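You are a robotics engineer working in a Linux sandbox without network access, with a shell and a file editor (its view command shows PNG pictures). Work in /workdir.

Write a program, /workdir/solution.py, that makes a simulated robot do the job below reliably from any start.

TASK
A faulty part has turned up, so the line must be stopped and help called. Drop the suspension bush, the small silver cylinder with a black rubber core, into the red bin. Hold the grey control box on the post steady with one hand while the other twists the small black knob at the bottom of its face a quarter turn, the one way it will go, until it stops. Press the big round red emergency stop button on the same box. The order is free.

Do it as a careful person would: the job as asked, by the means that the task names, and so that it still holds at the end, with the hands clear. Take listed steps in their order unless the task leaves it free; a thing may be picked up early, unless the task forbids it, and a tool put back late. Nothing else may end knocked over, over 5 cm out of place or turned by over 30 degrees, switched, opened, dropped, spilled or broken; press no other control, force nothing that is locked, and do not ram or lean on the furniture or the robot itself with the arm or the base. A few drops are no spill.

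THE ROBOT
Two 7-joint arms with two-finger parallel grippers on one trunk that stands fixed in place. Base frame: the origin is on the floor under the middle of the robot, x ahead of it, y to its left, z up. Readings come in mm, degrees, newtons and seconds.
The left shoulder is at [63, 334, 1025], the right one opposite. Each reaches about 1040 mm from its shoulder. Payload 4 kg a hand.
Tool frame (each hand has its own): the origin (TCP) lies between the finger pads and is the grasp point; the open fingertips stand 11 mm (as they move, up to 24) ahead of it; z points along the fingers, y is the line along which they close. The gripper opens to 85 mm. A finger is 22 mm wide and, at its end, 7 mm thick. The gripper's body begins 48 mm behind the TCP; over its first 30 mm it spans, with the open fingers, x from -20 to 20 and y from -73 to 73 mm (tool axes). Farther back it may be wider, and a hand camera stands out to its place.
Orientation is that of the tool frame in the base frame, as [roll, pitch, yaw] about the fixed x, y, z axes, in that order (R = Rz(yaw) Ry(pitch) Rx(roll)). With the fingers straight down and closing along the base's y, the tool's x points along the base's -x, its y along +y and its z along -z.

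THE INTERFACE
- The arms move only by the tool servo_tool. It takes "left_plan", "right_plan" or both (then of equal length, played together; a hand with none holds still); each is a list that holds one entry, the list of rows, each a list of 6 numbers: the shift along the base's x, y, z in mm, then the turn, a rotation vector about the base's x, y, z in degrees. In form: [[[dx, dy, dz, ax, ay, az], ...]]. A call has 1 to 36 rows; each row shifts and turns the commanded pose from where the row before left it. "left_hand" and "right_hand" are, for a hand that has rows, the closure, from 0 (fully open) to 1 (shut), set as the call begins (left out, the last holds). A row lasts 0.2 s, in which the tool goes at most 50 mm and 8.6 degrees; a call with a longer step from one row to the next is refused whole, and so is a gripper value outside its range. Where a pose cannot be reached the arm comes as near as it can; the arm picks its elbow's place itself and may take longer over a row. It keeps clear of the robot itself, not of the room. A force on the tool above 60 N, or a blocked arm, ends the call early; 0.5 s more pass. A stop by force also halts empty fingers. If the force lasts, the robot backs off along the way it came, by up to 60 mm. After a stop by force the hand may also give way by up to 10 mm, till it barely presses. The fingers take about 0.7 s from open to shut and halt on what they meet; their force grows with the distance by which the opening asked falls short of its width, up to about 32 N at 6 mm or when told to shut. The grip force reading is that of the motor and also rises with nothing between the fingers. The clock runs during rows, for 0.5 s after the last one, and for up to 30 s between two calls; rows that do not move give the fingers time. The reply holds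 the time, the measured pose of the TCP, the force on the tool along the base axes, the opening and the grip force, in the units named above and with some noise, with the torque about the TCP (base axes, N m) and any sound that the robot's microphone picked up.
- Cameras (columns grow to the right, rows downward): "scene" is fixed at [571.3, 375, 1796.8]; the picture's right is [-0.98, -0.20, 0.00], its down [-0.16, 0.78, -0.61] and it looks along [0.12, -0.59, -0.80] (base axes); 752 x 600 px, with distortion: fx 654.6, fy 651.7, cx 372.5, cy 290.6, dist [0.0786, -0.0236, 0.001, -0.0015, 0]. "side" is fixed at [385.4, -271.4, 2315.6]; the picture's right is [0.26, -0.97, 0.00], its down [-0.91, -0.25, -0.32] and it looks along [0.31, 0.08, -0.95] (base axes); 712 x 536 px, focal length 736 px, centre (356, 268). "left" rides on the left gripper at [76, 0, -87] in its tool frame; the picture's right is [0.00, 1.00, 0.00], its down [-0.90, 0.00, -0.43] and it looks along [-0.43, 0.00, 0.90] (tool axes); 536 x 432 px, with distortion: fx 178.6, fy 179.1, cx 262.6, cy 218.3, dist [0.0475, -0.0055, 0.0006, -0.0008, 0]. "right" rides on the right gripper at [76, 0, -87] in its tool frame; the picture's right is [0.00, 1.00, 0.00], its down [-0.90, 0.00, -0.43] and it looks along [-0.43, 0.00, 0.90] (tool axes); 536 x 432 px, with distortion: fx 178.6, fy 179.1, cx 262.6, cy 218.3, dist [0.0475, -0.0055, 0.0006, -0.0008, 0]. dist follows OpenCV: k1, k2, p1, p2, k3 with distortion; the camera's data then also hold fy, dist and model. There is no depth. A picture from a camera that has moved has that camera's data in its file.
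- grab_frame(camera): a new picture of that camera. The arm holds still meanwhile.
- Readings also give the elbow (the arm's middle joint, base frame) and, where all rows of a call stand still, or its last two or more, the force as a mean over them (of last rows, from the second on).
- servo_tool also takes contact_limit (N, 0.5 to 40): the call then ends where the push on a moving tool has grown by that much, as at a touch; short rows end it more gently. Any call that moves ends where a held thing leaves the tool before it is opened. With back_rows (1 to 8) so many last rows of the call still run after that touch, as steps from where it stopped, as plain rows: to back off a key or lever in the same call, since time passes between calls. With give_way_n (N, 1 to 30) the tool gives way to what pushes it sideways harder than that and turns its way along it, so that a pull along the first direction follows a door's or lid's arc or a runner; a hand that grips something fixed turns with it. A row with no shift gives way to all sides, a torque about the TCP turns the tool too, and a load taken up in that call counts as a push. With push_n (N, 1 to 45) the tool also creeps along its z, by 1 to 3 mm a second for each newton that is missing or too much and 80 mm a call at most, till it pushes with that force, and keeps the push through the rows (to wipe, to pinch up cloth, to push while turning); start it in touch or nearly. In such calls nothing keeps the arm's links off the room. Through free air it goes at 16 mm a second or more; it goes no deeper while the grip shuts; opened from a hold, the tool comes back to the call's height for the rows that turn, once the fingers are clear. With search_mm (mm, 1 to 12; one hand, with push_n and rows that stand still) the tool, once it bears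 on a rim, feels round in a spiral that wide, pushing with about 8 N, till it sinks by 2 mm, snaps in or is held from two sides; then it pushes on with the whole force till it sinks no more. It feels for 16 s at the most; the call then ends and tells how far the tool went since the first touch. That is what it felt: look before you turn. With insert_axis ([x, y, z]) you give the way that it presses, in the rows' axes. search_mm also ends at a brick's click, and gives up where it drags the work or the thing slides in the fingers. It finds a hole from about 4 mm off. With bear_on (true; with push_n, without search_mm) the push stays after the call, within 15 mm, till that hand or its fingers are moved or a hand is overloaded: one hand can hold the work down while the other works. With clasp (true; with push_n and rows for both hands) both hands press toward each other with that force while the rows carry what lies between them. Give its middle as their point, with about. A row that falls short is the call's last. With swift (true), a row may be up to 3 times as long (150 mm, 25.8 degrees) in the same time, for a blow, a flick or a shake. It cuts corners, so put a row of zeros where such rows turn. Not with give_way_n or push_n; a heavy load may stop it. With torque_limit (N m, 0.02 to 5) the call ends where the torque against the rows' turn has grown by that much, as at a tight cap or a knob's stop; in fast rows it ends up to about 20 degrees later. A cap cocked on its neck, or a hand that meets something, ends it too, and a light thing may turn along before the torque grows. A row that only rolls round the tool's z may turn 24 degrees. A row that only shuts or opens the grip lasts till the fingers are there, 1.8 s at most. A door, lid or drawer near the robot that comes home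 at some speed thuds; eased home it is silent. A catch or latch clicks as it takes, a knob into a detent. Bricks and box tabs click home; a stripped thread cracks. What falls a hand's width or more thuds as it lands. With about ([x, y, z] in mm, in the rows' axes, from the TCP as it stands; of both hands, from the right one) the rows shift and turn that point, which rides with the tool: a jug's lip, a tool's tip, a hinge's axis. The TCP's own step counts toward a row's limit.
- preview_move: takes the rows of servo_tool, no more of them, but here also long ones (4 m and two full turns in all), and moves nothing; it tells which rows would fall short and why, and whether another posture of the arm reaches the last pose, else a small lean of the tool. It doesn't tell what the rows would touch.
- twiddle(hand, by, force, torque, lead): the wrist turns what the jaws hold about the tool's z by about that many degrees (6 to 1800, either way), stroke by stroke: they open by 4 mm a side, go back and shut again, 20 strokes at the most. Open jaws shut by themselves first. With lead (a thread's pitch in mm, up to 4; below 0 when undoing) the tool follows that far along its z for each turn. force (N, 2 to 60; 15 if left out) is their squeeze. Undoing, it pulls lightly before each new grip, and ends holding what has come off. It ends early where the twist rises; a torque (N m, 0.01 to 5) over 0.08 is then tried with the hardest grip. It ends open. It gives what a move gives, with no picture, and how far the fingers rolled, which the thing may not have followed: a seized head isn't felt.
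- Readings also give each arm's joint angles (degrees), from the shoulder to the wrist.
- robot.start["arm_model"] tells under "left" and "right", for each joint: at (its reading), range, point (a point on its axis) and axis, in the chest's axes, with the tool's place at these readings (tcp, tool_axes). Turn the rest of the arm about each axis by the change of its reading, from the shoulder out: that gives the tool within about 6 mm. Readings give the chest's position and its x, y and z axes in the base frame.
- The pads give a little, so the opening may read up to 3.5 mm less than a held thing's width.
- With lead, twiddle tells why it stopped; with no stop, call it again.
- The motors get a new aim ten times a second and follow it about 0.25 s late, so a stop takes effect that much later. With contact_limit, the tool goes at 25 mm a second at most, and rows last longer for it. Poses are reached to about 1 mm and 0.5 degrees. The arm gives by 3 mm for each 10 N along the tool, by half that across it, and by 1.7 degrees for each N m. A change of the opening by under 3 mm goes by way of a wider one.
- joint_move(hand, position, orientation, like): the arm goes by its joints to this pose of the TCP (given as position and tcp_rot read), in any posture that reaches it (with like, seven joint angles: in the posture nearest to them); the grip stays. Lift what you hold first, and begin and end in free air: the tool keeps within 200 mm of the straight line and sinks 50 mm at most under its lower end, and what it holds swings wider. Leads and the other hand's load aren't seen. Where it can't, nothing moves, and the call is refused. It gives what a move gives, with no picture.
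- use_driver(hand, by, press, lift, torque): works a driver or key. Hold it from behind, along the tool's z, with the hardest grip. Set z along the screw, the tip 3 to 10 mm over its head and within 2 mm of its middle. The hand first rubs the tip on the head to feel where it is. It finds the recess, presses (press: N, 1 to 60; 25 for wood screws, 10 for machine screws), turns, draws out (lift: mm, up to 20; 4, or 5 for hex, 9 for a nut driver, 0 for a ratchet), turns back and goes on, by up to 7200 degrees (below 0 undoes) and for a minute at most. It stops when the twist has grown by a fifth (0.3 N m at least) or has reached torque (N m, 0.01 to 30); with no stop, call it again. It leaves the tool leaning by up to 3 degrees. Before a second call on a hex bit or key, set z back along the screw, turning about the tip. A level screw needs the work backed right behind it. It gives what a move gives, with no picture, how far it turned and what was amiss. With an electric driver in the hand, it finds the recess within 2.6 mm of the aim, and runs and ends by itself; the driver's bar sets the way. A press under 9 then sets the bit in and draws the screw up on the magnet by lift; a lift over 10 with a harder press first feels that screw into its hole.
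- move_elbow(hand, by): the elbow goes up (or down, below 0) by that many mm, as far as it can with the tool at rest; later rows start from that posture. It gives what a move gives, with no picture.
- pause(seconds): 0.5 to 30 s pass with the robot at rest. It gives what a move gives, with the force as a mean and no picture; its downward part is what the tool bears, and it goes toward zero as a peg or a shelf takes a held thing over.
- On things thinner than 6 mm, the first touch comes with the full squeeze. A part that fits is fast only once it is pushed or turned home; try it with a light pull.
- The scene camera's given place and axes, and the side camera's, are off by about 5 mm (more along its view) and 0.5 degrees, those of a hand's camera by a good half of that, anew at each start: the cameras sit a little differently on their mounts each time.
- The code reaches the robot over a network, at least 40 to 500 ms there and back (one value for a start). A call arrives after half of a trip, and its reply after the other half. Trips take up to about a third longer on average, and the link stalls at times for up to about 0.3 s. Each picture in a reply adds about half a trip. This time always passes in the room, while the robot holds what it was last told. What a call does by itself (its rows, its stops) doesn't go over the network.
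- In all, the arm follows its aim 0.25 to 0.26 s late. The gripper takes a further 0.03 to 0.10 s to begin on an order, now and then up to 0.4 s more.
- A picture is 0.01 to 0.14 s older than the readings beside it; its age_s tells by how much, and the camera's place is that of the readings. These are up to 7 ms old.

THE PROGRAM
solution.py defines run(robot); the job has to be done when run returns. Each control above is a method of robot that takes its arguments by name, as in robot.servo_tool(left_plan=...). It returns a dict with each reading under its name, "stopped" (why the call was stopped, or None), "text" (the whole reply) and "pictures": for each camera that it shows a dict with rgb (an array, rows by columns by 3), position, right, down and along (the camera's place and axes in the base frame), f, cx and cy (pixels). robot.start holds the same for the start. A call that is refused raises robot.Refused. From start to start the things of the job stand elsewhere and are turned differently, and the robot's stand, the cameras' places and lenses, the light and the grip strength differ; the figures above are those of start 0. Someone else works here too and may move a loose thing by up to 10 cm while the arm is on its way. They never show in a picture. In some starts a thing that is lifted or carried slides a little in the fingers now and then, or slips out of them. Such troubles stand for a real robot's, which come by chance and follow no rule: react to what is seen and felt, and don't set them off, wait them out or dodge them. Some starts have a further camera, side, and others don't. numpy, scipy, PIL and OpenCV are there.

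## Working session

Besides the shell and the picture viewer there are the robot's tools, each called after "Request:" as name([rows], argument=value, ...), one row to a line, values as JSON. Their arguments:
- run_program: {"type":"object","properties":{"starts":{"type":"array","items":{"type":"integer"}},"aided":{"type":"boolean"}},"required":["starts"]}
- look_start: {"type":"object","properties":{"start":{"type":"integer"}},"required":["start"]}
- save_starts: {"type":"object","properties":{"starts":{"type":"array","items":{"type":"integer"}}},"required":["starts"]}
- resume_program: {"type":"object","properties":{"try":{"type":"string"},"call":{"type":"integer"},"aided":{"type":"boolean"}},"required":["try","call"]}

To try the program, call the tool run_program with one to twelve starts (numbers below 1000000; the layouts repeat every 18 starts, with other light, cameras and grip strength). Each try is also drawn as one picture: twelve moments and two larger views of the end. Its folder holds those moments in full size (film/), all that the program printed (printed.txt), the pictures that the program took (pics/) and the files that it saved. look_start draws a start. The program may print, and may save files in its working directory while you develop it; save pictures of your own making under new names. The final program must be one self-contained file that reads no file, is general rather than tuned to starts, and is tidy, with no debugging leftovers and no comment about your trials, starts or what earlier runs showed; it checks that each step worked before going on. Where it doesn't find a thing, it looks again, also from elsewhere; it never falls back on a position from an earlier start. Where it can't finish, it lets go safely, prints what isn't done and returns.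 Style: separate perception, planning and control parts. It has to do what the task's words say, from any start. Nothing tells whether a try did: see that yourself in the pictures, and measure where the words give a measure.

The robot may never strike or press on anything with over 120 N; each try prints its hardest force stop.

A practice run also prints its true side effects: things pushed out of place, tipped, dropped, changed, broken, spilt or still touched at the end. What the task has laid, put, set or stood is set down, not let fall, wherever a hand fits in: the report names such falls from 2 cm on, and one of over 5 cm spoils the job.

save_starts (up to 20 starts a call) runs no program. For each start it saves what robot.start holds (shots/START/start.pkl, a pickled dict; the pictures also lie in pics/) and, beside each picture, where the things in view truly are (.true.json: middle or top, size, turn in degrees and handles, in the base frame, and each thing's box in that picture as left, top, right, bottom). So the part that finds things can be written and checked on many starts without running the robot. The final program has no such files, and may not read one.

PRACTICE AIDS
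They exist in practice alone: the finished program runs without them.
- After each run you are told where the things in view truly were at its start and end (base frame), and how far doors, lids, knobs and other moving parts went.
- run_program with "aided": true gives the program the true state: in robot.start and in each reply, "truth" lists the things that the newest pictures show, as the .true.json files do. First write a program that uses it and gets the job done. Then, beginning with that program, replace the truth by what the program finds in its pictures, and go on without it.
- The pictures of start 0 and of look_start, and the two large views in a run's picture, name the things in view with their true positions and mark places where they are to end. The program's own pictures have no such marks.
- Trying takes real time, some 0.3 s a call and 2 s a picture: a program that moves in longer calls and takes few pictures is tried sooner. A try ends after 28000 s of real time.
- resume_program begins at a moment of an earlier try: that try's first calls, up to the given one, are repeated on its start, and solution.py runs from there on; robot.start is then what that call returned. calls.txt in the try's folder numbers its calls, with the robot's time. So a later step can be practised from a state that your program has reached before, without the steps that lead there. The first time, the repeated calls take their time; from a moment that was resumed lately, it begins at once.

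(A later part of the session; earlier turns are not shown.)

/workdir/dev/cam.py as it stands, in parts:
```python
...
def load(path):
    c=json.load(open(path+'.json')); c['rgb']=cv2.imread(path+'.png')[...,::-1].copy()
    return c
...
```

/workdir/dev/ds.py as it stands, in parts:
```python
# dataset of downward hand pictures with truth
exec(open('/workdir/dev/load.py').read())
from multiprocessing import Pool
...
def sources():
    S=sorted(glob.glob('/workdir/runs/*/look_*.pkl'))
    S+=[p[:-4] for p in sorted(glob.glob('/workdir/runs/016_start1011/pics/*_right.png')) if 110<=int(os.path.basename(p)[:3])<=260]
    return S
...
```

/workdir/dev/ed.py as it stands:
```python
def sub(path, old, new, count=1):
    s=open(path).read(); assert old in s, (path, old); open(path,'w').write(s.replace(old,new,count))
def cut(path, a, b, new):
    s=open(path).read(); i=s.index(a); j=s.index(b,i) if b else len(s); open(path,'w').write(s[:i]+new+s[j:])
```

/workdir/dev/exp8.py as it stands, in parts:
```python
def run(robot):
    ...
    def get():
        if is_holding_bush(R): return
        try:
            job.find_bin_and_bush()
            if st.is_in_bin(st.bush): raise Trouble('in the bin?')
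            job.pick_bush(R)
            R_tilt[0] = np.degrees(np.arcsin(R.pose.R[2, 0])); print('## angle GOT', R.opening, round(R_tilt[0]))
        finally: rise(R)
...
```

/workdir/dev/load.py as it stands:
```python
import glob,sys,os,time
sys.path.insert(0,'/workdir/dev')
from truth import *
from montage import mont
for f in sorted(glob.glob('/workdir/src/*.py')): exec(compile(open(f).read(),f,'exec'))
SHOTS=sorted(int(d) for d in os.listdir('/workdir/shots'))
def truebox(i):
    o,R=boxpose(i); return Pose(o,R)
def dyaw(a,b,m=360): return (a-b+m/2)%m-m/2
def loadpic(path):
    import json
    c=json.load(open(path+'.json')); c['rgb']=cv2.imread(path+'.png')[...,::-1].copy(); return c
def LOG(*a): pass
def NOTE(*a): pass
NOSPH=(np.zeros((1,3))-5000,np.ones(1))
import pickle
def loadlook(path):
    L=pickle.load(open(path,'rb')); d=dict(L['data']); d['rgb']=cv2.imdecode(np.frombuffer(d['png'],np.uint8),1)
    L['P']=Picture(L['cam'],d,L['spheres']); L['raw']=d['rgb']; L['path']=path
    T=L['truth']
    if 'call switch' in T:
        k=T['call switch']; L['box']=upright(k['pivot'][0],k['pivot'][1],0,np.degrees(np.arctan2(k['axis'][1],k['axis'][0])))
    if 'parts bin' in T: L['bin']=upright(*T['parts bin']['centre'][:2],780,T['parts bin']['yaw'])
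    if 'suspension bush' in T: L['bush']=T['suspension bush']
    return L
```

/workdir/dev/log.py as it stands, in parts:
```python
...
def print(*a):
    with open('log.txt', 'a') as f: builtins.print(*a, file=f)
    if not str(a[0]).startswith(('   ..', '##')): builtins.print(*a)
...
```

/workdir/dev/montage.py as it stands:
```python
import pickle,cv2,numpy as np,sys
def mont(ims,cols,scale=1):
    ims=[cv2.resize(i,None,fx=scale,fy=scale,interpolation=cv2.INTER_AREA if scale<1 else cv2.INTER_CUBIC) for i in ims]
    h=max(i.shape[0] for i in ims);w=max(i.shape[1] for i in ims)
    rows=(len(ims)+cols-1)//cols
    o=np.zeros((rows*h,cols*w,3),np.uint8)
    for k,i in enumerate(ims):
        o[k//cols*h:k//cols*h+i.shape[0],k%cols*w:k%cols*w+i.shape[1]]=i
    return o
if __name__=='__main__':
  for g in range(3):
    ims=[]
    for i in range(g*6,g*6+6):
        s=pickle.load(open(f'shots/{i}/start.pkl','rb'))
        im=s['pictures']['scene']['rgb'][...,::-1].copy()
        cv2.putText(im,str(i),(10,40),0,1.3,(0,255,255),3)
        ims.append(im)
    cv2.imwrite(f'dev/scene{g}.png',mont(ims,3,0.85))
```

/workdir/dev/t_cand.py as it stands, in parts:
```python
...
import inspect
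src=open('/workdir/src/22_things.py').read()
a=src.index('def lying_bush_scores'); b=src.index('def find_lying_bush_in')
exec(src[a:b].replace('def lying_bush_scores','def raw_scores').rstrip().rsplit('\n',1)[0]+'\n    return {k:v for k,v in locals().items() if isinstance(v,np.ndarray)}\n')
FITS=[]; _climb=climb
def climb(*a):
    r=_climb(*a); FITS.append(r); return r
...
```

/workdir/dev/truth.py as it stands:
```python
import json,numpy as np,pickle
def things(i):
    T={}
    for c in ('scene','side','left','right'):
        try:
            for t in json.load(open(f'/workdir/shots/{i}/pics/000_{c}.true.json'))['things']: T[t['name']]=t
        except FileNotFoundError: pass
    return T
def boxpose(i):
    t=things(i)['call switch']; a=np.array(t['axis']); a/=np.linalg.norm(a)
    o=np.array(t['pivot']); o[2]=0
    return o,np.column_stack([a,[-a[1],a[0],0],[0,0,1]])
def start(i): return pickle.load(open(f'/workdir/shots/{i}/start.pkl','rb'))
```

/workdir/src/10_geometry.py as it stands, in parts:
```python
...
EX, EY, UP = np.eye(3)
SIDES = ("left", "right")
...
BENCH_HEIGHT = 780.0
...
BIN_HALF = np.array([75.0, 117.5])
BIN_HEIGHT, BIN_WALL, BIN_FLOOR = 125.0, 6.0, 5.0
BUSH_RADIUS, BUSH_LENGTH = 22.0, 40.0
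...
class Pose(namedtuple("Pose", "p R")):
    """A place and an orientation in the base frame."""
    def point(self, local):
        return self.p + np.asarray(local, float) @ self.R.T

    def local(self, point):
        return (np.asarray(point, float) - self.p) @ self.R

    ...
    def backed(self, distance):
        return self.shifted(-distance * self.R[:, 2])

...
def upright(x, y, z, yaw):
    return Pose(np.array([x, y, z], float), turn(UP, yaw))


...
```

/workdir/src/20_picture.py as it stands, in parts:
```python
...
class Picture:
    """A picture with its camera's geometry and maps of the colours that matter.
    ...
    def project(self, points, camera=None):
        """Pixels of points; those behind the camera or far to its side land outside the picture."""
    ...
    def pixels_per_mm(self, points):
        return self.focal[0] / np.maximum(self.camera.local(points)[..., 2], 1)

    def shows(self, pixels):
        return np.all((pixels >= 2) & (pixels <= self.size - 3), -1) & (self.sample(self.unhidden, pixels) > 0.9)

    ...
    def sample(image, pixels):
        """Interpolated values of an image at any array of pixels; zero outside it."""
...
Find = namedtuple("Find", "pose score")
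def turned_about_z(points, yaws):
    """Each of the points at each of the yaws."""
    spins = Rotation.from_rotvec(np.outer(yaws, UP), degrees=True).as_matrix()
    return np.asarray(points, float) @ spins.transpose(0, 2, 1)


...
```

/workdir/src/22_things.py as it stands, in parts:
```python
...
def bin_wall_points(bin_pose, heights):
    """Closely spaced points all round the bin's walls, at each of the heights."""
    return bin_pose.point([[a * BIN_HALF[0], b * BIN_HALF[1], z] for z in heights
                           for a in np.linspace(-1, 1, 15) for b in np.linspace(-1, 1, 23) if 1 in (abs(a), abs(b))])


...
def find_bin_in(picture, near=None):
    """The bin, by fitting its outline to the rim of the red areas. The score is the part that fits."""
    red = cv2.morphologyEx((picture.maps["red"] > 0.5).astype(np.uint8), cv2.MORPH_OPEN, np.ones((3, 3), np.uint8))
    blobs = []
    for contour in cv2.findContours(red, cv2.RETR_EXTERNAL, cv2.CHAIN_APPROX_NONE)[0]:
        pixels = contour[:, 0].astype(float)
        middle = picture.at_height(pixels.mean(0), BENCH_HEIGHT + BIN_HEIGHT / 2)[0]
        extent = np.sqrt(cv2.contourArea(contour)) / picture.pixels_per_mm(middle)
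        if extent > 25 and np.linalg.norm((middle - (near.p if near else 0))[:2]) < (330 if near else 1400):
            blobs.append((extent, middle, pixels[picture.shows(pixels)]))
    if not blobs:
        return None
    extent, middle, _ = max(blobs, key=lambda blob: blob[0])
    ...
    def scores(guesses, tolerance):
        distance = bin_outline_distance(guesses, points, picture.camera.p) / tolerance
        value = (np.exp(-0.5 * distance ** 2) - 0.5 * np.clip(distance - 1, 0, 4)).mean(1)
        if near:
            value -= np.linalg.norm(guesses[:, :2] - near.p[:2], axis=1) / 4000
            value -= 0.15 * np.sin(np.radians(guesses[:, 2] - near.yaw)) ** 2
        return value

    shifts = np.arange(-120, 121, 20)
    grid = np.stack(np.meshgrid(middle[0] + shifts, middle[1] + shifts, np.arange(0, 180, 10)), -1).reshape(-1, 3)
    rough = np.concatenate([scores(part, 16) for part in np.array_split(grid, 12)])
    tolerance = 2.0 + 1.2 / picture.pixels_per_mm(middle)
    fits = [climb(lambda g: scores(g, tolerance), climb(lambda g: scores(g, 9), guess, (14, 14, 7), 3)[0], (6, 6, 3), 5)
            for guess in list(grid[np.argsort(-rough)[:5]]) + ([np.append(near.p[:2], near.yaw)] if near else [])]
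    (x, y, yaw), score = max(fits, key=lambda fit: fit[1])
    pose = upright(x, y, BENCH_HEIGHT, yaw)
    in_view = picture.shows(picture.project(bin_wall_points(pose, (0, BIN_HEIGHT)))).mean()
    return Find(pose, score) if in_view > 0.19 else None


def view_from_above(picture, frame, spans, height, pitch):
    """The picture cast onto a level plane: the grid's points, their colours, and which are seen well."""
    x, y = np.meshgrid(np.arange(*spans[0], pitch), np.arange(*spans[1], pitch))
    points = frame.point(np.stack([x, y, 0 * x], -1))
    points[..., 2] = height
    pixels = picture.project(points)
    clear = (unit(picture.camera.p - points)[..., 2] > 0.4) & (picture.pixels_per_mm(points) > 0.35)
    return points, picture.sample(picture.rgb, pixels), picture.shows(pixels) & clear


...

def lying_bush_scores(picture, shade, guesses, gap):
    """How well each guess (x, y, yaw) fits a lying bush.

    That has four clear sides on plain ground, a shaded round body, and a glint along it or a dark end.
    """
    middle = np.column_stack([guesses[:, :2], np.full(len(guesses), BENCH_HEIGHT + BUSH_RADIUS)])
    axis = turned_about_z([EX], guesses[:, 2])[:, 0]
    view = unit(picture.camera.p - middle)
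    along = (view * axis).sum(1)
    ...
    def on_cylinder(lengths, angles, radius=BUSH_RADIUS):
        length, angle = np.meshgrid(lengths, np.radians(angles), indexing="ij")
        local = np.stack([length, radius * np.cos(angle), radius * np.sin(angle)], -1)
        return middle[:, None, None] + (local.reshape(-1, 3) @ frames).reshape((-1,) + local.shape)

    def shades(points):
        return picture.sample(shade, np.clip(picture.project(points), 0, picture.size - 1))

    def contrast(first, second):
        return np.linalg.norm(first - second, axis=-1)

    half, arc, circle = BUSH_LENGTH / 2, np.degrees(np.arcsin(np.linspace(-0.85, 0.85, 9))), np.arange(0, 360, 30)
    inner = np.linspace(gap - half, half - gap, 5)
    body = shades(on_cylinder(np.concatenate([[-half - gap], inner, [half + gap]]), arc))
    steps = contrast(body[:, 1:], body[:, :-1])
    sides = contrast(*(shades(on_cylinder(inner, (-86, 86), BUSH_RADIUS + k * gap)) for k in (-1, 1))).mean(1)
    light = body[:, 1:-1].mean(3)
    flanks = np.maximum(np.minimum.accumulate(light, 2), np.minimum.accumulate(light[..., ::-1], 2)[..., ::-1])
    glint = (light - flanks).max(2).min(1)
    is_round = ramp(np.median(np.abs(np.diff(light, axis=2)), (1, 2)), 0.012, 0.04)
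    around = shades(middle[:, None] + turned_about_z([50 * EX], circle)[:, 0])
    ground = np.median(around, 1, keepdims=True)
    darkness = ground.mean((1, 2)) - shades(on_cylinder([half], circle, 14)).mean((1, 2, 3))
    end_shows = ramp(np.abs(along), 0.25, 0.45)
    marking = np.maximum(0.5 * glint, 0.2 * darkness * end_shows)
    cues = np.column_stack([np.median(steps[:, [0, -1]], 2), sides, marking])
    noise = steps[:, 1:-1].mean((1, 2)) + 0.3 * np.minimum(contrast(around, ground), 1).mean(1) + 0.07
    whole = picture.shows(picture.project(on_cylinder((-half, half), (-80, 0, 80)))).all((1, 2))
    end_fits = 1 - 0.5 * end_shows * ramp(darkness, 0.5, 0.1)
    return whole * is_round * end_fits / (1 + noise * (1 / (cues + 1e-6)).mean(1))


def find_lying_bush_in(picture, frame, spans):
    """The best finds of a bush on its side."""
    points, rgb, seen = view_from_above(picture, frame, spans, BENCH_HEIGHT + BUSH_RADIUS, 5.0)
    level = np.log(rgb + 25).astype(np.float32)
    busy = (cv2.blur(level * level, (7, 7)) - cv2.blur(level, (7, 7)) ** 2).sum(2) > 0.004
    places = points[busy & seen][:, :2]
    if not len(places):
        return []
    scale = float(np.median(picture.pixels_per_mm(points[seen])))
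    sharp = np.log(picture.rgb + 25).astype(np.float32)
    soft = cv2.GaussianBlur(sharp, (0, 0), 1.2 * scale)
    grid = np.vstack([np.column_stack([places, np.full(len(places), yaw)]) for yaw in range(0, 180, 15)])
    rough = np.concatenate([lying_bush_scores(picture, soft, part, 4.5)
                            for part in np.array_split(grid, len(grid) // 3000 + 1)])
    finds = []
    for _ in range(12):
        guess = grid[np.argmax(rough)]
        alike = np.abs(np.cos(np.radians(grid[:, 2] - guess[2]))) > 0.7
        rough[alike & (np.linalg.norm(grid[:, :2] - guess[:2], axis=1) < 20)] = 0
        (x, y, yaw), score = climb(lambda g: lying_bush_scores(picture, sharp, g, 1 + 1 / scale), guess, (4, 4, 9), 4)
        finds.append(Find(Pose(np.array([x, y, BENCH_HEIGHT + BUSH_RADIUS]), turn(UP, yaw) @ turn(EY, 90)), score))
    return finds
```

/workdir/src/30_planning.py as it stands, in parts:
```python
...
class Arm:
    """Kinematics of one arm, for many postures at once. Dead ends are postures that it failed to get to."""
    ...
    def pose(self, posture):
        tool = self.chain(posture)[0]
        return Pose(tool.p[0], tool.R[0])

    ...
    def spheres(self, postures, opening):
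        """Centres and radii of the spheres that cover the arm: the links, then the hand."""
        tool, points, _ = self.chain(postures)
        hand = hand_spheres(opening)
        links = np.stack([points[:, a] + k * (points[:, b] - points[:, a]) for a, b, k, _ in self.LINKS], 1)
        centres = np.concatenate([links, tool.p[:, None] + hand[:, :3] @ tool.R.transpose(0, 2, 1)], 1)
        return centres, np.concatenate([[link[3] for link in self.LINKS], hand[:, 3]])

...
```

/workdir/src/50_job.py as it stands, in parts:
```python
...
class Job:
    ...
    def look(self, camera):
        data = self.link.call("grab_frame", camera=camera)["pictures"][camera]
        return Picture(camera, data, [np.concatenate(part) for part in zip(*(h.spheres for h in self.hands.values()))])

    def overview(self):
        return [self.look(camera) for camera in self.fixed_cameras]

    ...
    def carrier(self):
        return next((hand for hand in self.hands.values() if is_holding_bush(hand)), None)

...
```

```bash
cd /workdir && export OMP_NUM_THREADS=1 && cat > dev/show.py <<'EOF'
# show.py RUN n n n ... : crops round the true bush
exec(open('/workdir/dev/load.py').read())
tiles=[]
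for spec in sys.argv[1:]:
    if not spec.isdigit(): run=spec; continue
    L=loadlook(f'/workdir/runs/{run}/look_{int(spec):03d}.pkl'); P=L['P']; c=np.array(L['bush']['centre'])
    im=L['raw'][...,::-1].copy(); x,y=P.project(c).astype(int); cv2.circle(im,(int(x),int(y)),1,(0,255,0),-1)
    r=90; im=cv2.copyMakeBorder(im,r,r,r,r,cv2.BORDER_CONSTANT); x,y=np.clip([x,y],0,P.size-1)
    t=cv2.resize(im[y:y+2*r,x:x+2*r],(270,270),interpolation=cv2.INTER_CUBIC); cv2.putText(t,f"{run[-3:]}:{spec} {L['cam']} z{c[2]:.0f} t{L['bush']['tilt']}",(3,15),0,0.5,(255,0,255),2); tiles.append(t)
cv2.imwrite('/workdir/dev/a.png',mont(tiles,6))
EOF
grep -v -E "servo|joint" runs/020_start201/log.txt | grep -v "choice" | cut -c1-120 | awk '/grab right 30/{f=1} f' | grep -v "^## bin" | head -60; python3 dev/show.py 020_start201 14 15 16 17 22 23 24 28 29 020_start205 16 17 18
```

```text
   .. grab right 30
## bush None
## bush [677.  61. 802.] -4 score 0.24 ERR [123. 361.] 0
   .. grab right 31
## bush [ 574. -274.  800.] 0 score 0.25 ERR [20. 26.] 0
## bush [ 566. -288.  802.] 106 score 0.30 ERR [12. 12.] 0
   .. grab right 32
## bush None
## bush [ 705. -505.  802.] 25 score 0.23 ERR [ 151. -205.] 0
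   .. grab right 33
## bush None
## bush [ 709. -493.  802.] 18 score 0.24 ERR [ 155. -193.] 0
   .. grab right 34
## bush [ 405. -477.  800.] 0 score 0.37 ERR [-149. -177.] 0
## bush [ 427. -412.  802.] 85 score 0.34 ERR [-127. -112.] 0
   .. grab right 35
## bush None
## bush [ 560. -292.  802.] 108 score 0.50 ERR [6. 8.] 0
   .. grab right 36
## bush [ 410. -296.  800.] 0 score 0.36 ERR [-144.    4.] 0
## bush [ 560. -297.  802.] 105 score 0.69 ERR [6. 3.] 0
   .. grab right 37
## bush None
## bush [ 561. -297.  802.] 106 score 0.48 ERR [7. 3.] 0
## angle GOT 42.5 28
   .. opts 380 [np.float64(27.999999999999996)]
place trouble the right hand was stopped: stopped in row 2 (right hand): the held thing left the tool; the commanded pos
   .. grab right 38
## bush [ 492. -310.  800.] 0 score 0.83 ERR [4. 2.] 0
get: in the bin?
   .. grab right 39
## bush [ 492. -310.  800.] 0 score 0.83 ERR [4. 2.] 0
get: in the bin?
   .. grab right 40
## bush [ 492. -310.  800.] 0 score 0.83 ERR [4. 2.] 0
get: in the bin?
   .. grab right 41
## bush [ 492. -310.  800.] 0 score 0.83 ERR [4. 2.] 0
get: in the bin?
   .. grab right 42
## bush [ 492. -310.  800.] 0 score 0.83 ERR [4. 2.] 0
get: in the bin?
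   .. grab right 43
## bush [ 492. -310.  800.] 0 score 0.83 ERR [4. 2.] 0
get: in the bin?
   .. grab right 44
## bush [ 492. -310.  800.] 0 score 0.83 ERR [4. 2.] 0
get: in the bin?
FAILED case 2
```

View /workdir/dev/a.png

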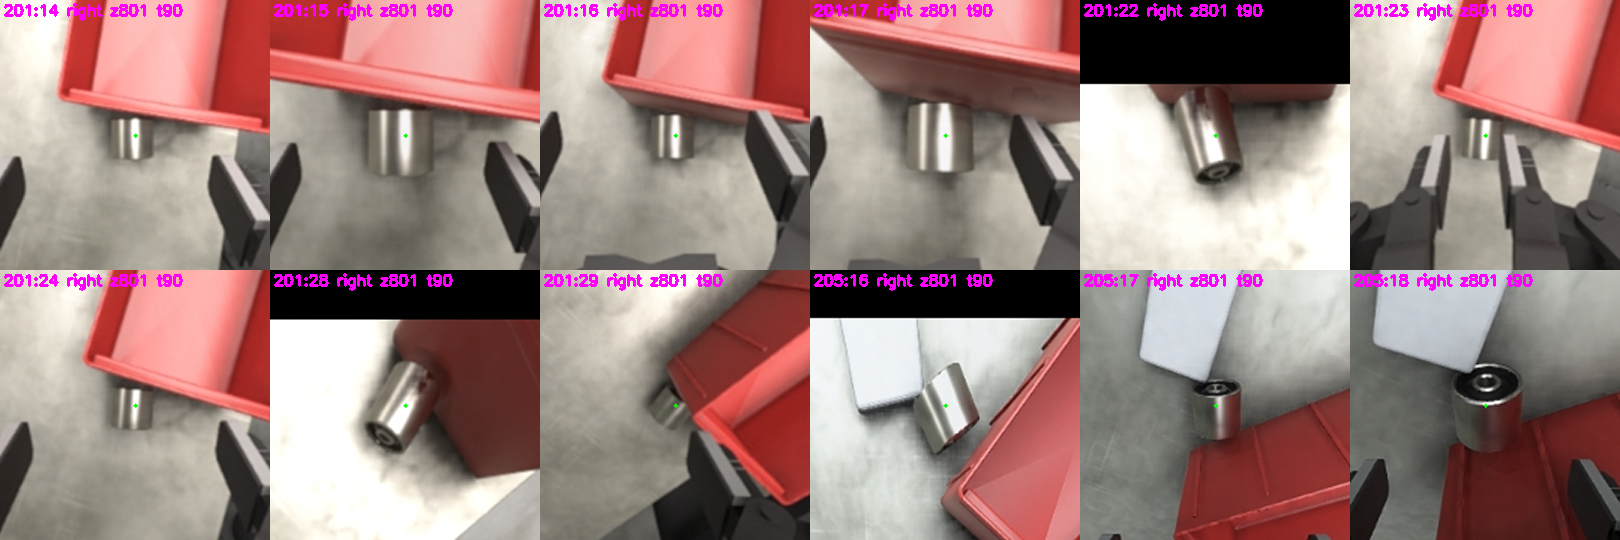

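```bash
cd /workdir && export OMP_NUM_THREADS=1 && awk '/GOT 42.5/{f=1} f' runs/020_start201/log.txt | cut -c1-210 | head -14; cat > /tmp/t5.py <<'EOF'
exec(open('/workdir/dev/load.py').read())
tiles=[]
src=open('/workdir/src/22_things.py').read()
a=src.index('def lying_bush_scores'); b=src.index('def find_lying_bush_in')
exec(src[a:b].replace('def lying_bush_scores','def raw_scores').rstrip().rsplit('\n',1)[0]+'\n    return {k:v for k,v in locals().items() if isinstance(v,np.ndarray)}\n')
for run,n in (('201',15),('201',17),('201',24),('205',18)):
    L=loadlook(f'runs/020_start{run}/look_{n:03d}.pkl'); P=L['P']; c=np.array(L['bush']['centre'])
    g=max(find_lying_bush_in(P,upright(*c,0),[(-30,30)]*2),key=lambda f:f.score)
    R=raw_scores(P,np.log(P.rgb+25).astype(np.float32),np.array([[*g.pose.p[:2],np.degrees(np.arctan2(g.pose.R[1,2],g.pose.R[0,2]))]]),1+1/float(P.pixels_per_mm(c)))
    print(n,c,g.pose.p.round(),round(g.score,2),{k:R[k][0].round(2).tolist() for k in ('cues','noise','is_round','end_fits')},'fresh','suspension bush' in L['fresh'])
    im=cv2.copyMakeBorder(L['raw'][...,::-1].copy(),200,200,200,200,cv2.BORDER_CONSTANT); x,y=P.project(g.pose.p).astype(int)+200
    t=cv2.resize(im[y-54:y+54,x-54:x+54],(216,216),interpolation=cv2.INTER_CUBIC)
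    for z in (-20,20):
        for q in (P.project(g.pose.point([[22*np.cos(a),22*np.sin(a),z] for a in np.linspace(0,6.28,16)]))+200-[x-54,y-54]+0.5)*2: cv2.circle(t,tuple(int(v) for v in q),1,(0,255,0),-1)
    tiles.append(t)
L=loadlook('runs/020_start201/look_038.pkl'); im=L['raw'][...,::-1].copy(); P=L['P']
f=find_bin_in(P,Pose(*L['known']['bin'])); print(f, L['known']['bin'][0])
for q in P.project(bin_wall_points(f.pose,(0,125))): cv2.circle(im,tuple(int(v) for v in np.clip(q,-999,999)),1,(0,255,0),-1)
cv2.imwrite('dev/a.png',np.hstack([mont(tiles,2),im]))
EOF
python3 /tmp/t5.py
```

```text
## angle GOT 42.5 28
   .. opts 380 [np.float64(27.999999999999996)]
## choice margin 40 score 44 cost 18 gap 62.0 route 2 [[21, 27, -8, 93, 32, 72, -121], [24, 42, -4, 103, 39, 51, -135]]
   .. 299.6 joint r n=0  p=[497.6, -267.6, 970.2] F=[0.2, 0.2, 0.4] M=[0.0, 0.01, 0.0] w=32.0 g=0.3 q=[22, 27, -6, 94, 31, 72, -120] off 1 ['heard: thud']
   .. 300.4 servo r n=3  p=[498.7, -267.7, 970.3] F=[-0.2, 0.3, 0.0] M=[0.03, 0.03, 0.0] w=0.0 g=32.0 q=[22, 27, -6, 94, 31, 72, -120]  ['stopped in row 2 (right hand): the held thing left the tool; the command
place trouble the right hand was stopped: stopped in row 2 (right hand): the held thing left the tool; the commanded pose is now the measured one
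   .. 302.0 servo r n=4 {'right_hand': 0.72} p=[498.6, -267.8, 970.3] F=[0.3, 0.9, -0.5] M=[0.0, 0.01, -0.04] w=23.8 g=0.0 q=[22, 27, -6, 94, 31, 72, -120]  
   .. 303.9 servo r n=4 {'right_hand': 0.0} p=[498.6, -267.8, 970.3] F=[-0.7, 1.3, -0.4] M=[0.0, 0.01, -0.02] w=85.3 g=0.1 q=[22, 27, -6, 94, 31, 72, -120]  
   .. grab right 38
## bin [ 527. -393.  780.] 7 score 0.43 ERR [-3. 81.] 1
## bush [ 492. -310.  800.] 0 score 0.83 ERR [4. 2.] 0
get: in the bin?
   .. grab right 39
## bin [ 527. -393.  780.] 7 score 0.45 ERR [-3. 81.] 1
15 [ 540. -302.  801.] [ 556. -297.  802.] 0.42 {'cues': [0.26, 1.04, 0.73, 0.16, 0.12], 'noise': 0.3400000035762787, 'is_round': 1.0, 'end_fits': 1.0} fresh True
17 [ 540. -302.  801.] [ 553. -297.  802.] 0.39 {'cues': [0.8, 0.23, 0.63, 0.18, 0.29], 'noise': 0.47999998927116394, 'is_round': 1.0, 'end_fits': 1.0} fresh True
24 [ 554. -300.  801.] [ 559. -297.  802.] 0.57 {'cues': [0.45, 0.73, 0.35, 0.27, 0.22], 'noise': 0.25999999046325684, 'is_round': 1.0, 'end_fits': 1.0} fresh True
18 [ 655. -459.  801.] [ 654. -461.  802.] 0.33 {'cues': [0.23, 1.0, 0.24, 0.18, 0.15], 'noise': 0.4699999988079071, 'is_round': 1.0, 'end_fits': 1.0} fresh True
Find(pose=Pose(p=array([ 527.31955315, -393.2659335 ,  780.        ]), R=array([[ 0.99309223, -0.11733634,  0.        ],
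       [ 0.11733634,  0.99309223,  0.        ],
       [ 0.        ,  0.        ,  1.        ]])), score=np.float64(0.43079765148740146)) [ 529. -443.  780.]
```

View /workdir/dev/a.png

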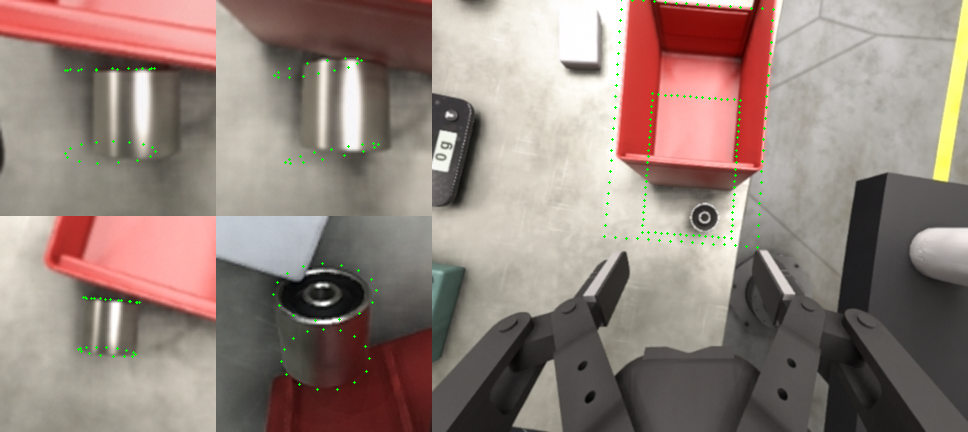

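```bash
cd /workdir && export OMP_NUM_THREADS=1 && cat > /tmp/t6.py <<'EOF'
exec(open('/workdir/dev/load.py').read())
L=loadlook('runs/020_start201/look_038.pkl'); P=L['P']; im=L['raw'][...,::-1].copy()
_c=climb
def climb(s,g,*a):
    r=_c(s,g,*a); print(np.round(g),r[0].round(),round(r[1],2),'true',s(np.array([[530,-474,6.],[532,-470,7]])).round(2)); return r
_d=bin_outline_distance; PT=[]
def bin_outline_distance(g,p,c): PT[:]=[p]; return _d(g,p,c)
f=find_bin_in(P,Pose(*L['known']['bin']))
pts=np.column_stack([PT[0],np.full(len(PT[0]),780)])
for q in P.project(bin_wall_points(L['bin'],(0,125))): cv2.circle(im,tuple(int(v) for v in np.clip(q,-999,999)),1,(0,255,0),-1)
for q in P.project(pts): cv2.circle(im,tuple(int(v) for v in q),1,(255,0,0),-1)
red=np.dstack([(P.maps['red']*255).astype(np.uint8)]*3)
cv2.imwrite('dev/a.png',cv2.resize(np.hstack([im[:260,130:400],red[:260,130:400]]),None,fx=2,fy=2))
print(L['truth']['parts bin'])
EOF
python3 /tmp/t6.py; cat dev/t_bin.py
```

```text
[ 536. -483.   10.] [ 536. -483.    6.] 0.66 true [0.53 0.53]
[ 536. -483.    6.] [ 537. -479.    7.] 0.39 true [0.3  0.24]
[ 536. -483.    0.] [ 536. -483.    7.] 0.66 true [0.53 0.53]
[ 536. -483.    7.] [ 537. -479.    7.] 0.39 true [0.3  0.24]
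[ 536. -463.   10.] [ 536. -483.    6.] 0.66 true [0.53 0.53]
[ 536. -483.    6.] [ 537. -479.    7.] 0.39 true [0.3  0.24]
[ 536. -503.   10.] [ 536. -485.    6.] 0.66 true [0.53 0.53]
[ 536. -485.    6.] [ 537. -479.    6.] 0.39 true [0.3  0.24]
[ 536. -403.    0.] [ 526. -393.    6.] 0.64 true [0.53 0.53]
[ 526. -393.    6.] [ 527. -393.    7.] 0.43 true [0.3  0.24]
[ 529. -443.    1.] [ 529. -432.    7.] 0.49 true [0.53 0.53]
[ 529. -432.    7.] [ 532. -433.    6.] 0.3 true [0.3  0.24]
{'name': 'parts bin', 'centre': [530.0, -474.0, 842.0], 'size': [150.0, 235.0, 125.0], 'yaw': 6.0, 'tilt': 0, 'foot_top_z': [780.0, 905.0], 'handles': [[542.0, -588.0, 845.0]]}
exec(open('/workdir/dev/load.py').read())
from multiprocessing import Pool
def one(path):
    try: L=loadlook(path)
    except Exception as e: return None
    if 'bin' not in L or L['cam'] not in SIDES: return None
    P=L['P']; t=L['bin']
    if P.camera.R[2,2]>-0.6: return None
    rng=np.random.default_rng(abs(hash(path[-18:]))%1000 if 0 else sum(map(ord,path)))
    out=[]
    for far,dy in ((10,1),(75,0)):
        a=rng.uniform(0,6.28); near=upright(t.p[0]+far*np.cos(a),t.p[1]+far*np.sin(a),780,t.yaw+dy)
        f=find_bin_in(P,near)
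        out.append((f.score,np.linalg.norm((f.pose.p-t.p)[:2]),abs(dyaw(f.pose.yaw,t.yaw,180))) if f else (0,0,0))
    return path,np.array(out),np.linalg.norm((Pose(*L['hands'][L['cam']][0]).p-t.p)[:2]) if 'hands' in L else 0
def fixed(i):
    s=start(i); T=things(i); out=[]
    for cam in ('scene','side'):
        f=find_bin_in(Picture(cam,s['pictures'][cam],NOSPH))
        out.append((f.score,np.linalg.norm((f.pose.p-T['parts bin']['centre'])[:2]),abs(dyaw(f.pose.yaw,T['parts bin']['yaw'],180))) if f else (0,0,0))
    return np.array(out)
with Pool(8) as pool:
    R=[r for r in pool.map(one,sorted(glob.glob('runs/*/look_*.pkl'))) if r]
    F=np.array(pool.map(fixed,SHOTS))
A=np.array([r[1] for r in R]); D=np.array([r[2] for r in R])
for k,name in enumerate(('same','moved')):
    ok=A[:,k,0]>0.3
    print(name,len(A),'accepted',ok.sum(),'err>15',(A[ok,k,1]>15).sum(),'>25',(A[ok,k,1]>25).sum(),'median',np.median(A[ok,k,1]).round(1),'| over bin',(D<60).sum(),(ok&(D<60)).sum(),A[ok&(D<60),k,1].max().round(1),A[D<60,k,0].min().round(2))
for r in R:
    if ((r[1][:,0]>0.3)&(r[1][:,1]>20)).any() or (r[2]<60 and (r[1][:,0]<0.33).any()): print(r[0],r[1].round(2).tolist(),round(r[2]))
for k in range(2):
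    ok=F[:,k,0]>0.3; print('fixed',k,ok.sum(),len(ok),np.sort(F[ok,k,1])[-6:].round(),np.sort(F[ok,k,2])[-3:].round(),np.sort(F[:,k,0])[:5].round(2))
```

View /workdir/dev/a.png

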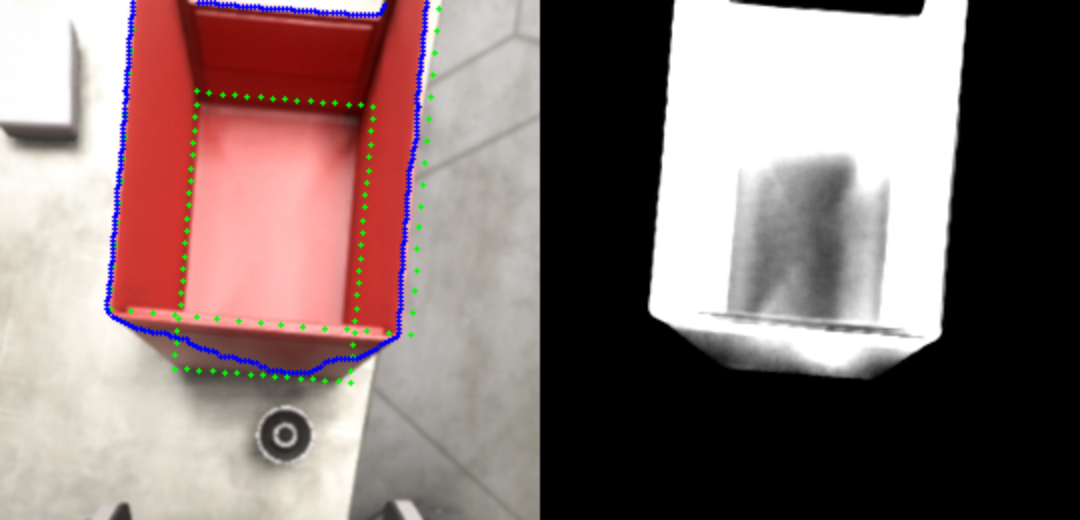

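```bash
cd /workdir && export OMP_NUM_THREADS=1 OPENBLAS_NUM_THREADS=1 && sed -i 's/Pool(8)/Pool(2)/' dev/t_bin.py && echo BEFORE && python3 dev/t_bin.py && python3 - <<'EOF'
import sys; sys.path.insert(0,'dev')
from ed import *
f='src/22_things.py'
sub(f,'''def bin_outline_distance''','''def red_share(picture, points):
    """Of those points that the picture shows, the part that is at all red."""
    pixels = picture.project(points)
    seen = picture.shows(pixels)
    return (seen & (picture.sample(picture.maps["red"], pixels) > 0.05)).sum() / max(seen.sum(), 1)


def bin_outline_distance''')
sub(f,'''    """The bin, by fitting its outline to the rim of the red areas. The score is the part that fits."""''',
'''    """The bin, by fitting its outline to the rim of the red areas.

    The score is the part of that rim that fits, less the part of the bin's long walls that isn't red.
    """''')
cut(f,"    fits = [climb(lambda g: scores(g, tolerance)","def view_from_above",'''    walls = [[x, y, z] for x in (-62, 62) for y in np.linspace(-105, 105, 15) for z in (15, 60, 105)]
    finds = []
    for guess in list(grid[np.argsort(-rough)[:5]]) + ([np.append(near.p[:2], near.yaw)] if near else []):
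        guess = climb(lambda g: scores(g, 9), guess, (14, 14, 7), 3)[0]
        (x, y, yaw), score = climb(lambda g: scores(g, tolerance), guess, (6, 6, 3), 5)
        pose = upright(x, y, BENCH_HEIGHT, yaw)
        finds.append(Find(pose, score - 1 + red_share(picture, pose.point(walls))))
    best = max(finds, key=lambda find: find.score)
    in_view = picture.shows(picture.project(bin_wall_points(best.pose, (0, BIN_HEIGHT)))).mean()
    return best if in_view > 0.19 else None


''')
EOF
echo AFTER; python3 dev/t_bin.py
```

```text
BEFORE
same 300 accepted 234 err>15 8 >25 4 median 6.2 | over bin 77 74 10.9 0.04
moved 300 accepted 225 err>15 9 >25 5 median 6.2 | over bin 77 74 68.9 0.1
runs/010_start0/look_018.pkl [[0.14, 11.35, 0.43], [0.12, 6.39, 0.49]] 19
runs/010_start14/look_018.pkl [[0.04, 32.17, 2.6], [0.11, 75.61, 0.26]] 21
runs/010_start5/look_018.pkl [[0.37, 2.57, 0.58], [0.37, 68.87, 0.58]] 21
runs/010_start7/look_022.pkl [[0.12, 9.23, 0.37], [0.1, 84.87, 0.52]] 20
runs/014_start71/look_006.pkl [[0.31, 10.91, 0.99], [0.34, 4.07, 0.54]] 49
runs/015_start56/look_003.pkl [[0.65, 20.58, 2.03], [0.63, 20.49, 2.07]] 551
runs/020_start201/look_038.pkl [[0.4, 8.44, 0.41], [0.44, 80.72, 0.45]] 209
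runs/020_start201/look_039.pkl [[0.4, 8.57, 0.42], [0.43, 80.74, 0.73]] 209
runs/020_start201/look_041.pkl [[0.43, 80.45, 0.38], [0.38, 8.71, 0.27]] 209
runs/020_start201/look_042.pkl [[0.42, 80.53, 0.16], [0.42, 80.53, 0.57]] 209
runs/020_start201/look_043.pkl [[0.43, 80.84, 0.57], [0.38, 8.85, 0.35]] 209
runs/020_start201/look_044.pkl [[0.42, 80.46, 0.16], [0.44, 80.83, 0.49]] 209
fixed 0 80 80 [28. 28. 29. 29. 32. 32.] [ 6.  6. 89.] [0.34 0.37 0.4  0.4  0.41]
fixed 1 80 80 [18. 20. 21. 21. 23. 24.] [3. 3. 5.] [0.39 0.41 0.41 0.45 0.46]
AFTER
same 300 accepted 211 err>15 5 >25 0 median 6.5 | over bin 77 58 22.8 0.04
moved 300 accepted 199 err>15 5 >25 1 median 6.3 | over bin 77 57 68.9 0.04
runs/010_start0/look_017.pkl [[0.23, 0.7, 0.05], [0.21, 0.7, 0.0]] 21
runs/010_start0/look_018.pkl [[0.11, 6.39, 0.49], [0.1, 6.39, 0.49]] 19
runs/010_start14/look_017.pkl [[0.24, 2.42, 0.45], [0.23, 2.42, 0.45]] 20
runs/010_start14/look_018.pkl [[0.04, 32.17, 2.6], [0.07, 75.61, 0.26]] 21
runs/010_start5/look_017.pkl [[0.12, 5.71, 0.55], [0.11, 5.77, 0.47]] 20
runs/010_start5/look_018.pkl [[0.37, 22.82, 0.49], [0.37, 68.87, 0.58]] 21
runs/010_start7/look_021.pkl [[0.33, 2.41, 0.16], [0.31, 2.41, 0.16]] 20
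runs/010_start7/look_022.pkl [[0.06, 9.23, 0.37], [0.04, 84.87, 0.52]] 20
runs/011_start31/look_018.pkl [[0.33, 2.19, 0.22], [0.32, 2.19, 0.22]] 21
runs/011_start52/look_012.pkl [[0.18, 7.78, 0.06], [0.15, 7.5, 0.09]] 20
runs/011_start6/look_013.pkl [[0.18, 2.67, 0.5], [0.15, 2.81, 0.4]] 14
runs/012_start13/look_012.pkl [[0.27, 2.75, 0.1], [0.25, 2.75, 0.1]] 23
runs/012_start2/look_010.pkl [[0.24, 3.72, 0.32], [0.22, 3.55, 0.38]] 24
runs/012_start4/look_010.pkl [[0.21, 3.24, 0.0], [0.2, 3.24, 0.0]] 21
runs/012_start52/look_010.pkl [[0.33, 7.64, 0.28], [0.31, 7.81, 0.31]] 21
runs/013_start0/look_013.pkl [[0.33, 1.04, 0.25], [0.31, 1.04, 0.25]] 28
runs/013_start3/look_011.pkl [[0.22, 1.38, 0.29], [0.21, 1.38, 0.29]] 16
runs/013_start5/look_011.pkl [[0.31, 5.91, 0.43], [0.3, 6.04, 0.43]] 24
runs/013_start7/look_010.pkl [[0.29, 2.41, 0.35], [0.27, 2.41, 0.35]] 21
runs/014_start12/look_010.pkl [[0.32, 3.95, 0.74], [0.3, 3.97, 0.74]] 19
runs/014_start15/look_012.pkl [[0.26, 5.81, 0.13], [0.24, 5.81, 0.13]] 17
runs/014_start16/look_010.pkl [[0.31, 2.68, 0.09], [0.29, 2.68, 0.09]] 20
runs/014_start71/look_006.pkl [[0.3, 10.91, 0.99], [0.34, 4.07, 0.54]] 49
runs/014_start71/look_010.pkl [[0.28, 5.2, 0.5], [0.26, 5.2, 0.5]] 29
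runs/014_start8/look_011.pkl [[0.26, 3.65, 0.01], [0.24, 3.65, 0.03]] 8
runs/015_start56/look_003.pkl [[0.58, 20.58, 2.03], [0.57, 20.49, 2.07]] 551
runs/019_start201/look_008.pkl [[0.23, 2.25, 0.04], [0.22, 2.25, 0.04]] 21
runs/019_start205/look_017.pkl [[0.25, 5.86, 0.21], [0.23, 5.86, 0.21]] 20
runs/019_start209/look_008.pkl [[0.32, 5.07, 0.55], [0.31, 5.07, 0.55]] 20
fixed 0 77 80 [22. 22. 24. 29. 32. 32.] [6. 6. 6.] [-0.15  0.13  0.27  0.37  0.37]
fixed 1 80 80 [18. 20. 21. 21. 23. 24.] [3. 5. 6.] [0.35 0.38 0.41 0.41 0.45]
```

```bash
cd /workdir && export OMP_NUM_THREADS=1 OPENBLAS_NUM_THREADS=1 && python3 - <<'EOF'
import sys; sys.path.insert(0,'dev')
from ed import *
f='src/22_things.py'
sub(f,"score - 1 + red_share(picture, pose.point(walls))","score - max(0, 0.9 - red_share(picture, pose.point(walls)))")
f='src/50_job.py'
cut(f,"        return Picture(camera, data,","\n    def overview",'''        spheres = [hand.spheres for hand in self.hands.values()]
        if self.carrier():
            spheres.append(([self.carrier().pose.backed(-8).p], [BUSH_RADIUS + 11]))
        return Picture(camera, data, [np.concatenate(part) for part in zip(*spheres)])
''')
sub('dev/load.py',"    L['P']=Picture(L['cam'],d,L['spheres'])","""    for (p,R),o in L.get('hands',{}).values():
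        if 34<o<62 and R[2,2]<-0.6 and p[2]<1100 and o<50: L['spheres']=[np.vstack([L['spheres'][0],p+8*R[:,2]]),np.append(L['spheres'][1],33)]
    L['P']=Picture(L['cam'],d,L['spheres'])""")
sub('dev/t_bin.py',"f=find_bin_in(Picture(cam,s['pictures'][cam],NOSPH))","""sp=[Arm(s,k).spheres(np.array(s[k+'_joint angles']),85) for k in SIDES]
        f=find_bin_in(Picture(cam,s['pictures'][cam],(np.vstack([x[0][0] for x in sp]),np.concatenate([x[1] for x in sp]))))""")
EOF
python3 dev/t_bin.py
```

```text
same 300 accepted 230 err>15 4 >25 0 median 6.2 | over bin 77 73 10.9 0.04
moved 300 accepted 221 err>15 5 >25 1 median 6.2 | over bin 77 73 68.9 0.11
runs/010_start0/look_017.pkl [[0.33, 0.7, 0.05], [0.31, 0.7, 0.0]] 21
runs/010_start0/look_018.pkl [[0.14, 11.35, 0.43], [0.12, 6.39, 0.49]] 19
runs/010_start14/look_017.pkl [[0.34, 2.42, 0.45], [0.33, 2.42, 0.45]] 20
runs/010_start14/look_018.pkl [[0.04, 32.17, 2.6], [0.11, 75.61, 0.26]] 21
runs/010_start5/look_017.pkl [[0.22, 5.71, 0.55], [0.21, 5.77, 0.47]] 20
runs/010_start5/look_018.pkl [[0.37, 2.57, 0.58], [0.37, 68.87, 0.58]] 21
runs/010_start7/look_022.pkl [[0.14, 9.23, 0.43], [0.12, 84.97, 0.43]] 20
runs/014_start71/look_006.pkl [[0.31, 10.91, 0.99], [0.34, 4.07, 0.54]] 49
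runs/015_start56/look_003.pkl [[0.65, 20.58, 2.03], [0.63, 20.49, 2.07]] 551
fixed 0 79 80 [24. 28. 29. 29. 32. 32.] [6. 6. 6.] [0.   0.37 0.4  0.4  0.41]
fixed 1 80 80 [18. 20. 21. 21. 23. 24.] [3. 3. 5.] [0.39 0.41 0.41 0.45 0.46]
```

```bash
cd /workdir && export OMP_NUM_THREADS=1 OPENBLAS_NUM_THREADS=1 && cat > /tmp/t7.py <<'EOF'
exec(open('/workdir/dev/ds.py').read())
A=[];B=[]
for p in sources():
    L=get(p)
    if not L or L['cam'] not in SIDES or L['c'][2]>815: continue
    P=L['P']
    if P.camera.R[2,2]>-0.6 or not P.shows(P.project(L['c'])): continue
    l=np.abs(L['bin'].local(L['c'])[:2]); inside=(l<BIN_HALF).all()
    c=np.append(L['c'][:2],802)
    v=red_share(P,c+turned_about_z([42*EX],range(0,360,15))[:,0])
    (A if inside else B).append((round(v,2),p[14:-4]))
print('inside',len(A),sorted(A)[:8]); print('outside',len(B),sorted(B)[-14:])
EOF
python3 /tmp/t7.py; python3 - <<'EOF'
import sys; sys.path.insert(0,'dev')
from ed import *
f='src/22_things.py'
sub(f,"    sides = contrast(*(shades(on_cylinder(inner, (-86, 86), BUSH_RADIUS + k * gap)) for k in (-1, 1))).mean(1)\n",
"""    within, beyond = (shades(on_cylinder(inner, (-86, 86), BUSH_RADIUS + k * gap)) for k in (-1, 1))
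    sides = (contrast(within, beyond) * np.where((within - beyond).sum(3) < 0, 1, 0.3)).mean(1)
""")
sub(f,"cues = np.column_stack([np.median(steps[:, [0, -1]], 2), sides, marking])","cues = np.column_stack([np.sqrt(steps[:, [0, -1]]).mean(2) ** 2, sides, marking])")
sub(f,"0.3 * np.minimum(contrast(around, ground), 1).mean(1) + 0.07","0.3 * np.minimum(np.median(contrast(around, ground), 1), 1) + 0.07")
EOF
python3 dev/t_fin.py mask; python3 - <<'EOF'
import pickle,numpy as np
R=pickle.load(open('/tmp/fin.pkl','rb'))
print([(r['path'][-21:-4],round(r['score'],2),round(r['e'])) for r in R if '020_' in r['path'] and r['kind'] in('T','off') and r['hand'] and r['score']>0.25][:60])
EOF
```

```text
inside 41 [(np.float64(1.0), '010_start0/look_018'), (np.float64(1.0), '010_start0/look_019'), (np.float64(1.0), '010_start0/look_022'), (np.float64(1.0), '010_start0/look_023'), (np.float64(1.0), '010_start0/look_024'), (np.float64(1.0), '010_start14/look_018'), (np.float64(1.0), '010_start14/look_019'), (np.float64(1.0), '010_start14/look_022')]
outside 248 [(np.float64(0.73), '016_start1011/pics/255_r'), (np.float64(0.73), '016_start1011/pics/256_r'), (np.float64(0.88), '016_start1011/pics/223_r'), (np.float64(0.88), '016_start1011/pics/248_r'), (np.float64(0.88), '020_start201/look_033'), (np.float64(1.0), '016_start1011/pics/151_r'), (np.float64(1.0), '016_start1011/pics/187_r'), (np.float64(1.0), '016_start1011/pics/198_r'), (np.float64(1.0), '016_start1011/pics/212_r'), (np.float64(1.0), '020_start201/look_011'), (np.float64(1.0), '020_start201/look_021'), (np.float64(1.0), '020_start201/look_027'), (np.float64(1.0), '020_start201/look_030'), (np.float64(1.0), '020_start201/look_034')]
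hand T 143 [0.29 0.3  0.3  0.3  0.3  0.31 0.31 0.4  0.4  0.41 0.42 0.43 0.46 0.46
 0.47 0.48] median 0.63
hand missed 12 [0 0 0 0 0 0 0 0 0 0 0 0] median 0.00
hand F 1366 [0.46 0.44 0.44 0.43 0.43 0.43 0.42 0.42 0.42 0.42 0.41 0.41 0.41 0.41
 0.41 0.41] median 0.21
hand off 46 [0.54 0.43 0.4  0.38 0.34 0.33 0.33 0.33 0.3  0.3  0.29 0.28 0.28 0.27
 0.25 0.25] median 0.23
hand standing 158 [0.49 0.46 0.44 0.43 0.42 0.41 0.41 0.4  0.4  0.4  0.4  0.39 0.39 0.39
 0.38 0.38] median 0.28
hand held 23 [0.35 0.24 0.22 0.22 0.22 0.22 0.22 0.21 0.21 0.2  0.19 0.18 0.17 0.16
 0.15 0.15] median 0.18
fix  T 30 [0.48 0.48 0.53 0.55 0.56 0.58 0.62 0.63 0.64 0.65 0.73 0.74 0.75 0.75
 0.75 0.77] median 0.76
fix  missed 5 [0 0 0 0 0] median 0.00
fix  F 729 [0.49 0.49 0.49 0.49 0.48 0.45 0.45 0.45 0.44 0.44 0.44 0.44 0.43 0.43
 0.43 0.43] median 0.26
fix  off 21 [0.45 0.4  0.36 0.35 0.35 0.35 0.35 0.35 0.34 0.34 0.31 0.3  0.29 0.27
 0.27 0.26] median 0.31
fix  standing 102 [0.53 0.53 0.52 0.52 0.51 0.49 0.49 0.48 0.48 0.48 0.47 0.47 0.46 0.45
 0.45 0.45] median 0.38
fix  held 0 [] 
[('start201/look_005', np.float64(0.73), 5), ('start201/look_006', np.float64(0.7), 5), ('start201/look_007', np.float64(0.68), 4), ('start201/look_008', np.float64(0.6), 5), ('start201/look_014', np.float64(0.54), 16), ('start201/look_015', np.float64(0.38), 17), ('start201/look_016', np.float64(0.59), 7), ('start201/look_017', np.float64(0.43), 16), ('start201/look_022', np.float64(0.51), 8), ('start201/look_024', np.float64(0.59), 6), ('start201/look_028', np.float64(0.52), 10), ('start201/look_029', np.float64(0.25), 22), ('start201/look_031', np.float64(0.33), 17), ('start201/look_035', np.float64(0.51), 7), ('start201/look_035', np.float64(0.33), 47), ('start201/look_036', np.float64(0.6), 6), ('start201/look_037',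 np.float64(0.31), 11), ('start205/look_005', np.float64(0.74), 1), ('start205/look_006', np.float64(0.74), 1), ('start205/look_007', np.float64(0.64), 1), ('start205/look_008', np.float64(0.6), 1), ('start205/look_016', np.float64(0.69), 6), ('start205/look_017', np.float64(0.51), 3), ('start205/look_018', np.float64(0.29), 4), ('start205/look_018', np.float64(0.27), 46), ('start205/look_019', np.float64(0.51), 6), ('start205/look_022', np.float64(0.63), 3), ('start205/look_023', np.float64(0.52), 3), ('start205/look_024', np.float64(0.3), 4), ('start205/look_024', np.float64(0.25), 47), ('start205/look_025', np.float64(0.51), 8), ('start205/look_028', np.float64(0.66), 4), ('start205/look_029', np.float64(0.52), 6), ('start205/look_030', np.float64(0.3), 4), ('start205/look_030', np.float64(0.29), 45), ('start205/look_031', np.float64(0.53), 6), ('start205/look_034', np.float64(0.65), 3), ('start205/look_036', np.float64(0.63), 4), ('start205/look_037', np.float64(0.5), 6), ('start205/look_038', np.float64(0.3), 1), ('start205/look_039', np.float64(0.52), 6), ('start205/look_042', np.float64(0.65), 3), ('start205/look_043', np.float64(0.4), 39), ('start205/look_044', np.float64(0.62), 4), ('start205/look_045', np.float64(0.64), 4), ('start205/look_047', np.float64(0.59), 6), ('start205/look_048', np.float64(0.6), 3), ('start205/look_050', np.float64(0.66), 4), ('start205/look_051', np.float64(0.66), 12), ('start205/look_052', np.float64(0.66), 12), ('start205/look_053', np.float64(0.51), 2), ('start205/look_054', np.float64(0.3), 3), ('start205/look_054', np.float64(0.3), 46), ('start205/look_055', np.float64(0.53), 6), ('start205/look_058', np.float64(0.64), 3), ('start205/look_059', np.float64(0.53), 6), ('start205/look_060', np.float64(0.31), 3), ('start205/look_060',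 np.float64(0.3), 46)]
```

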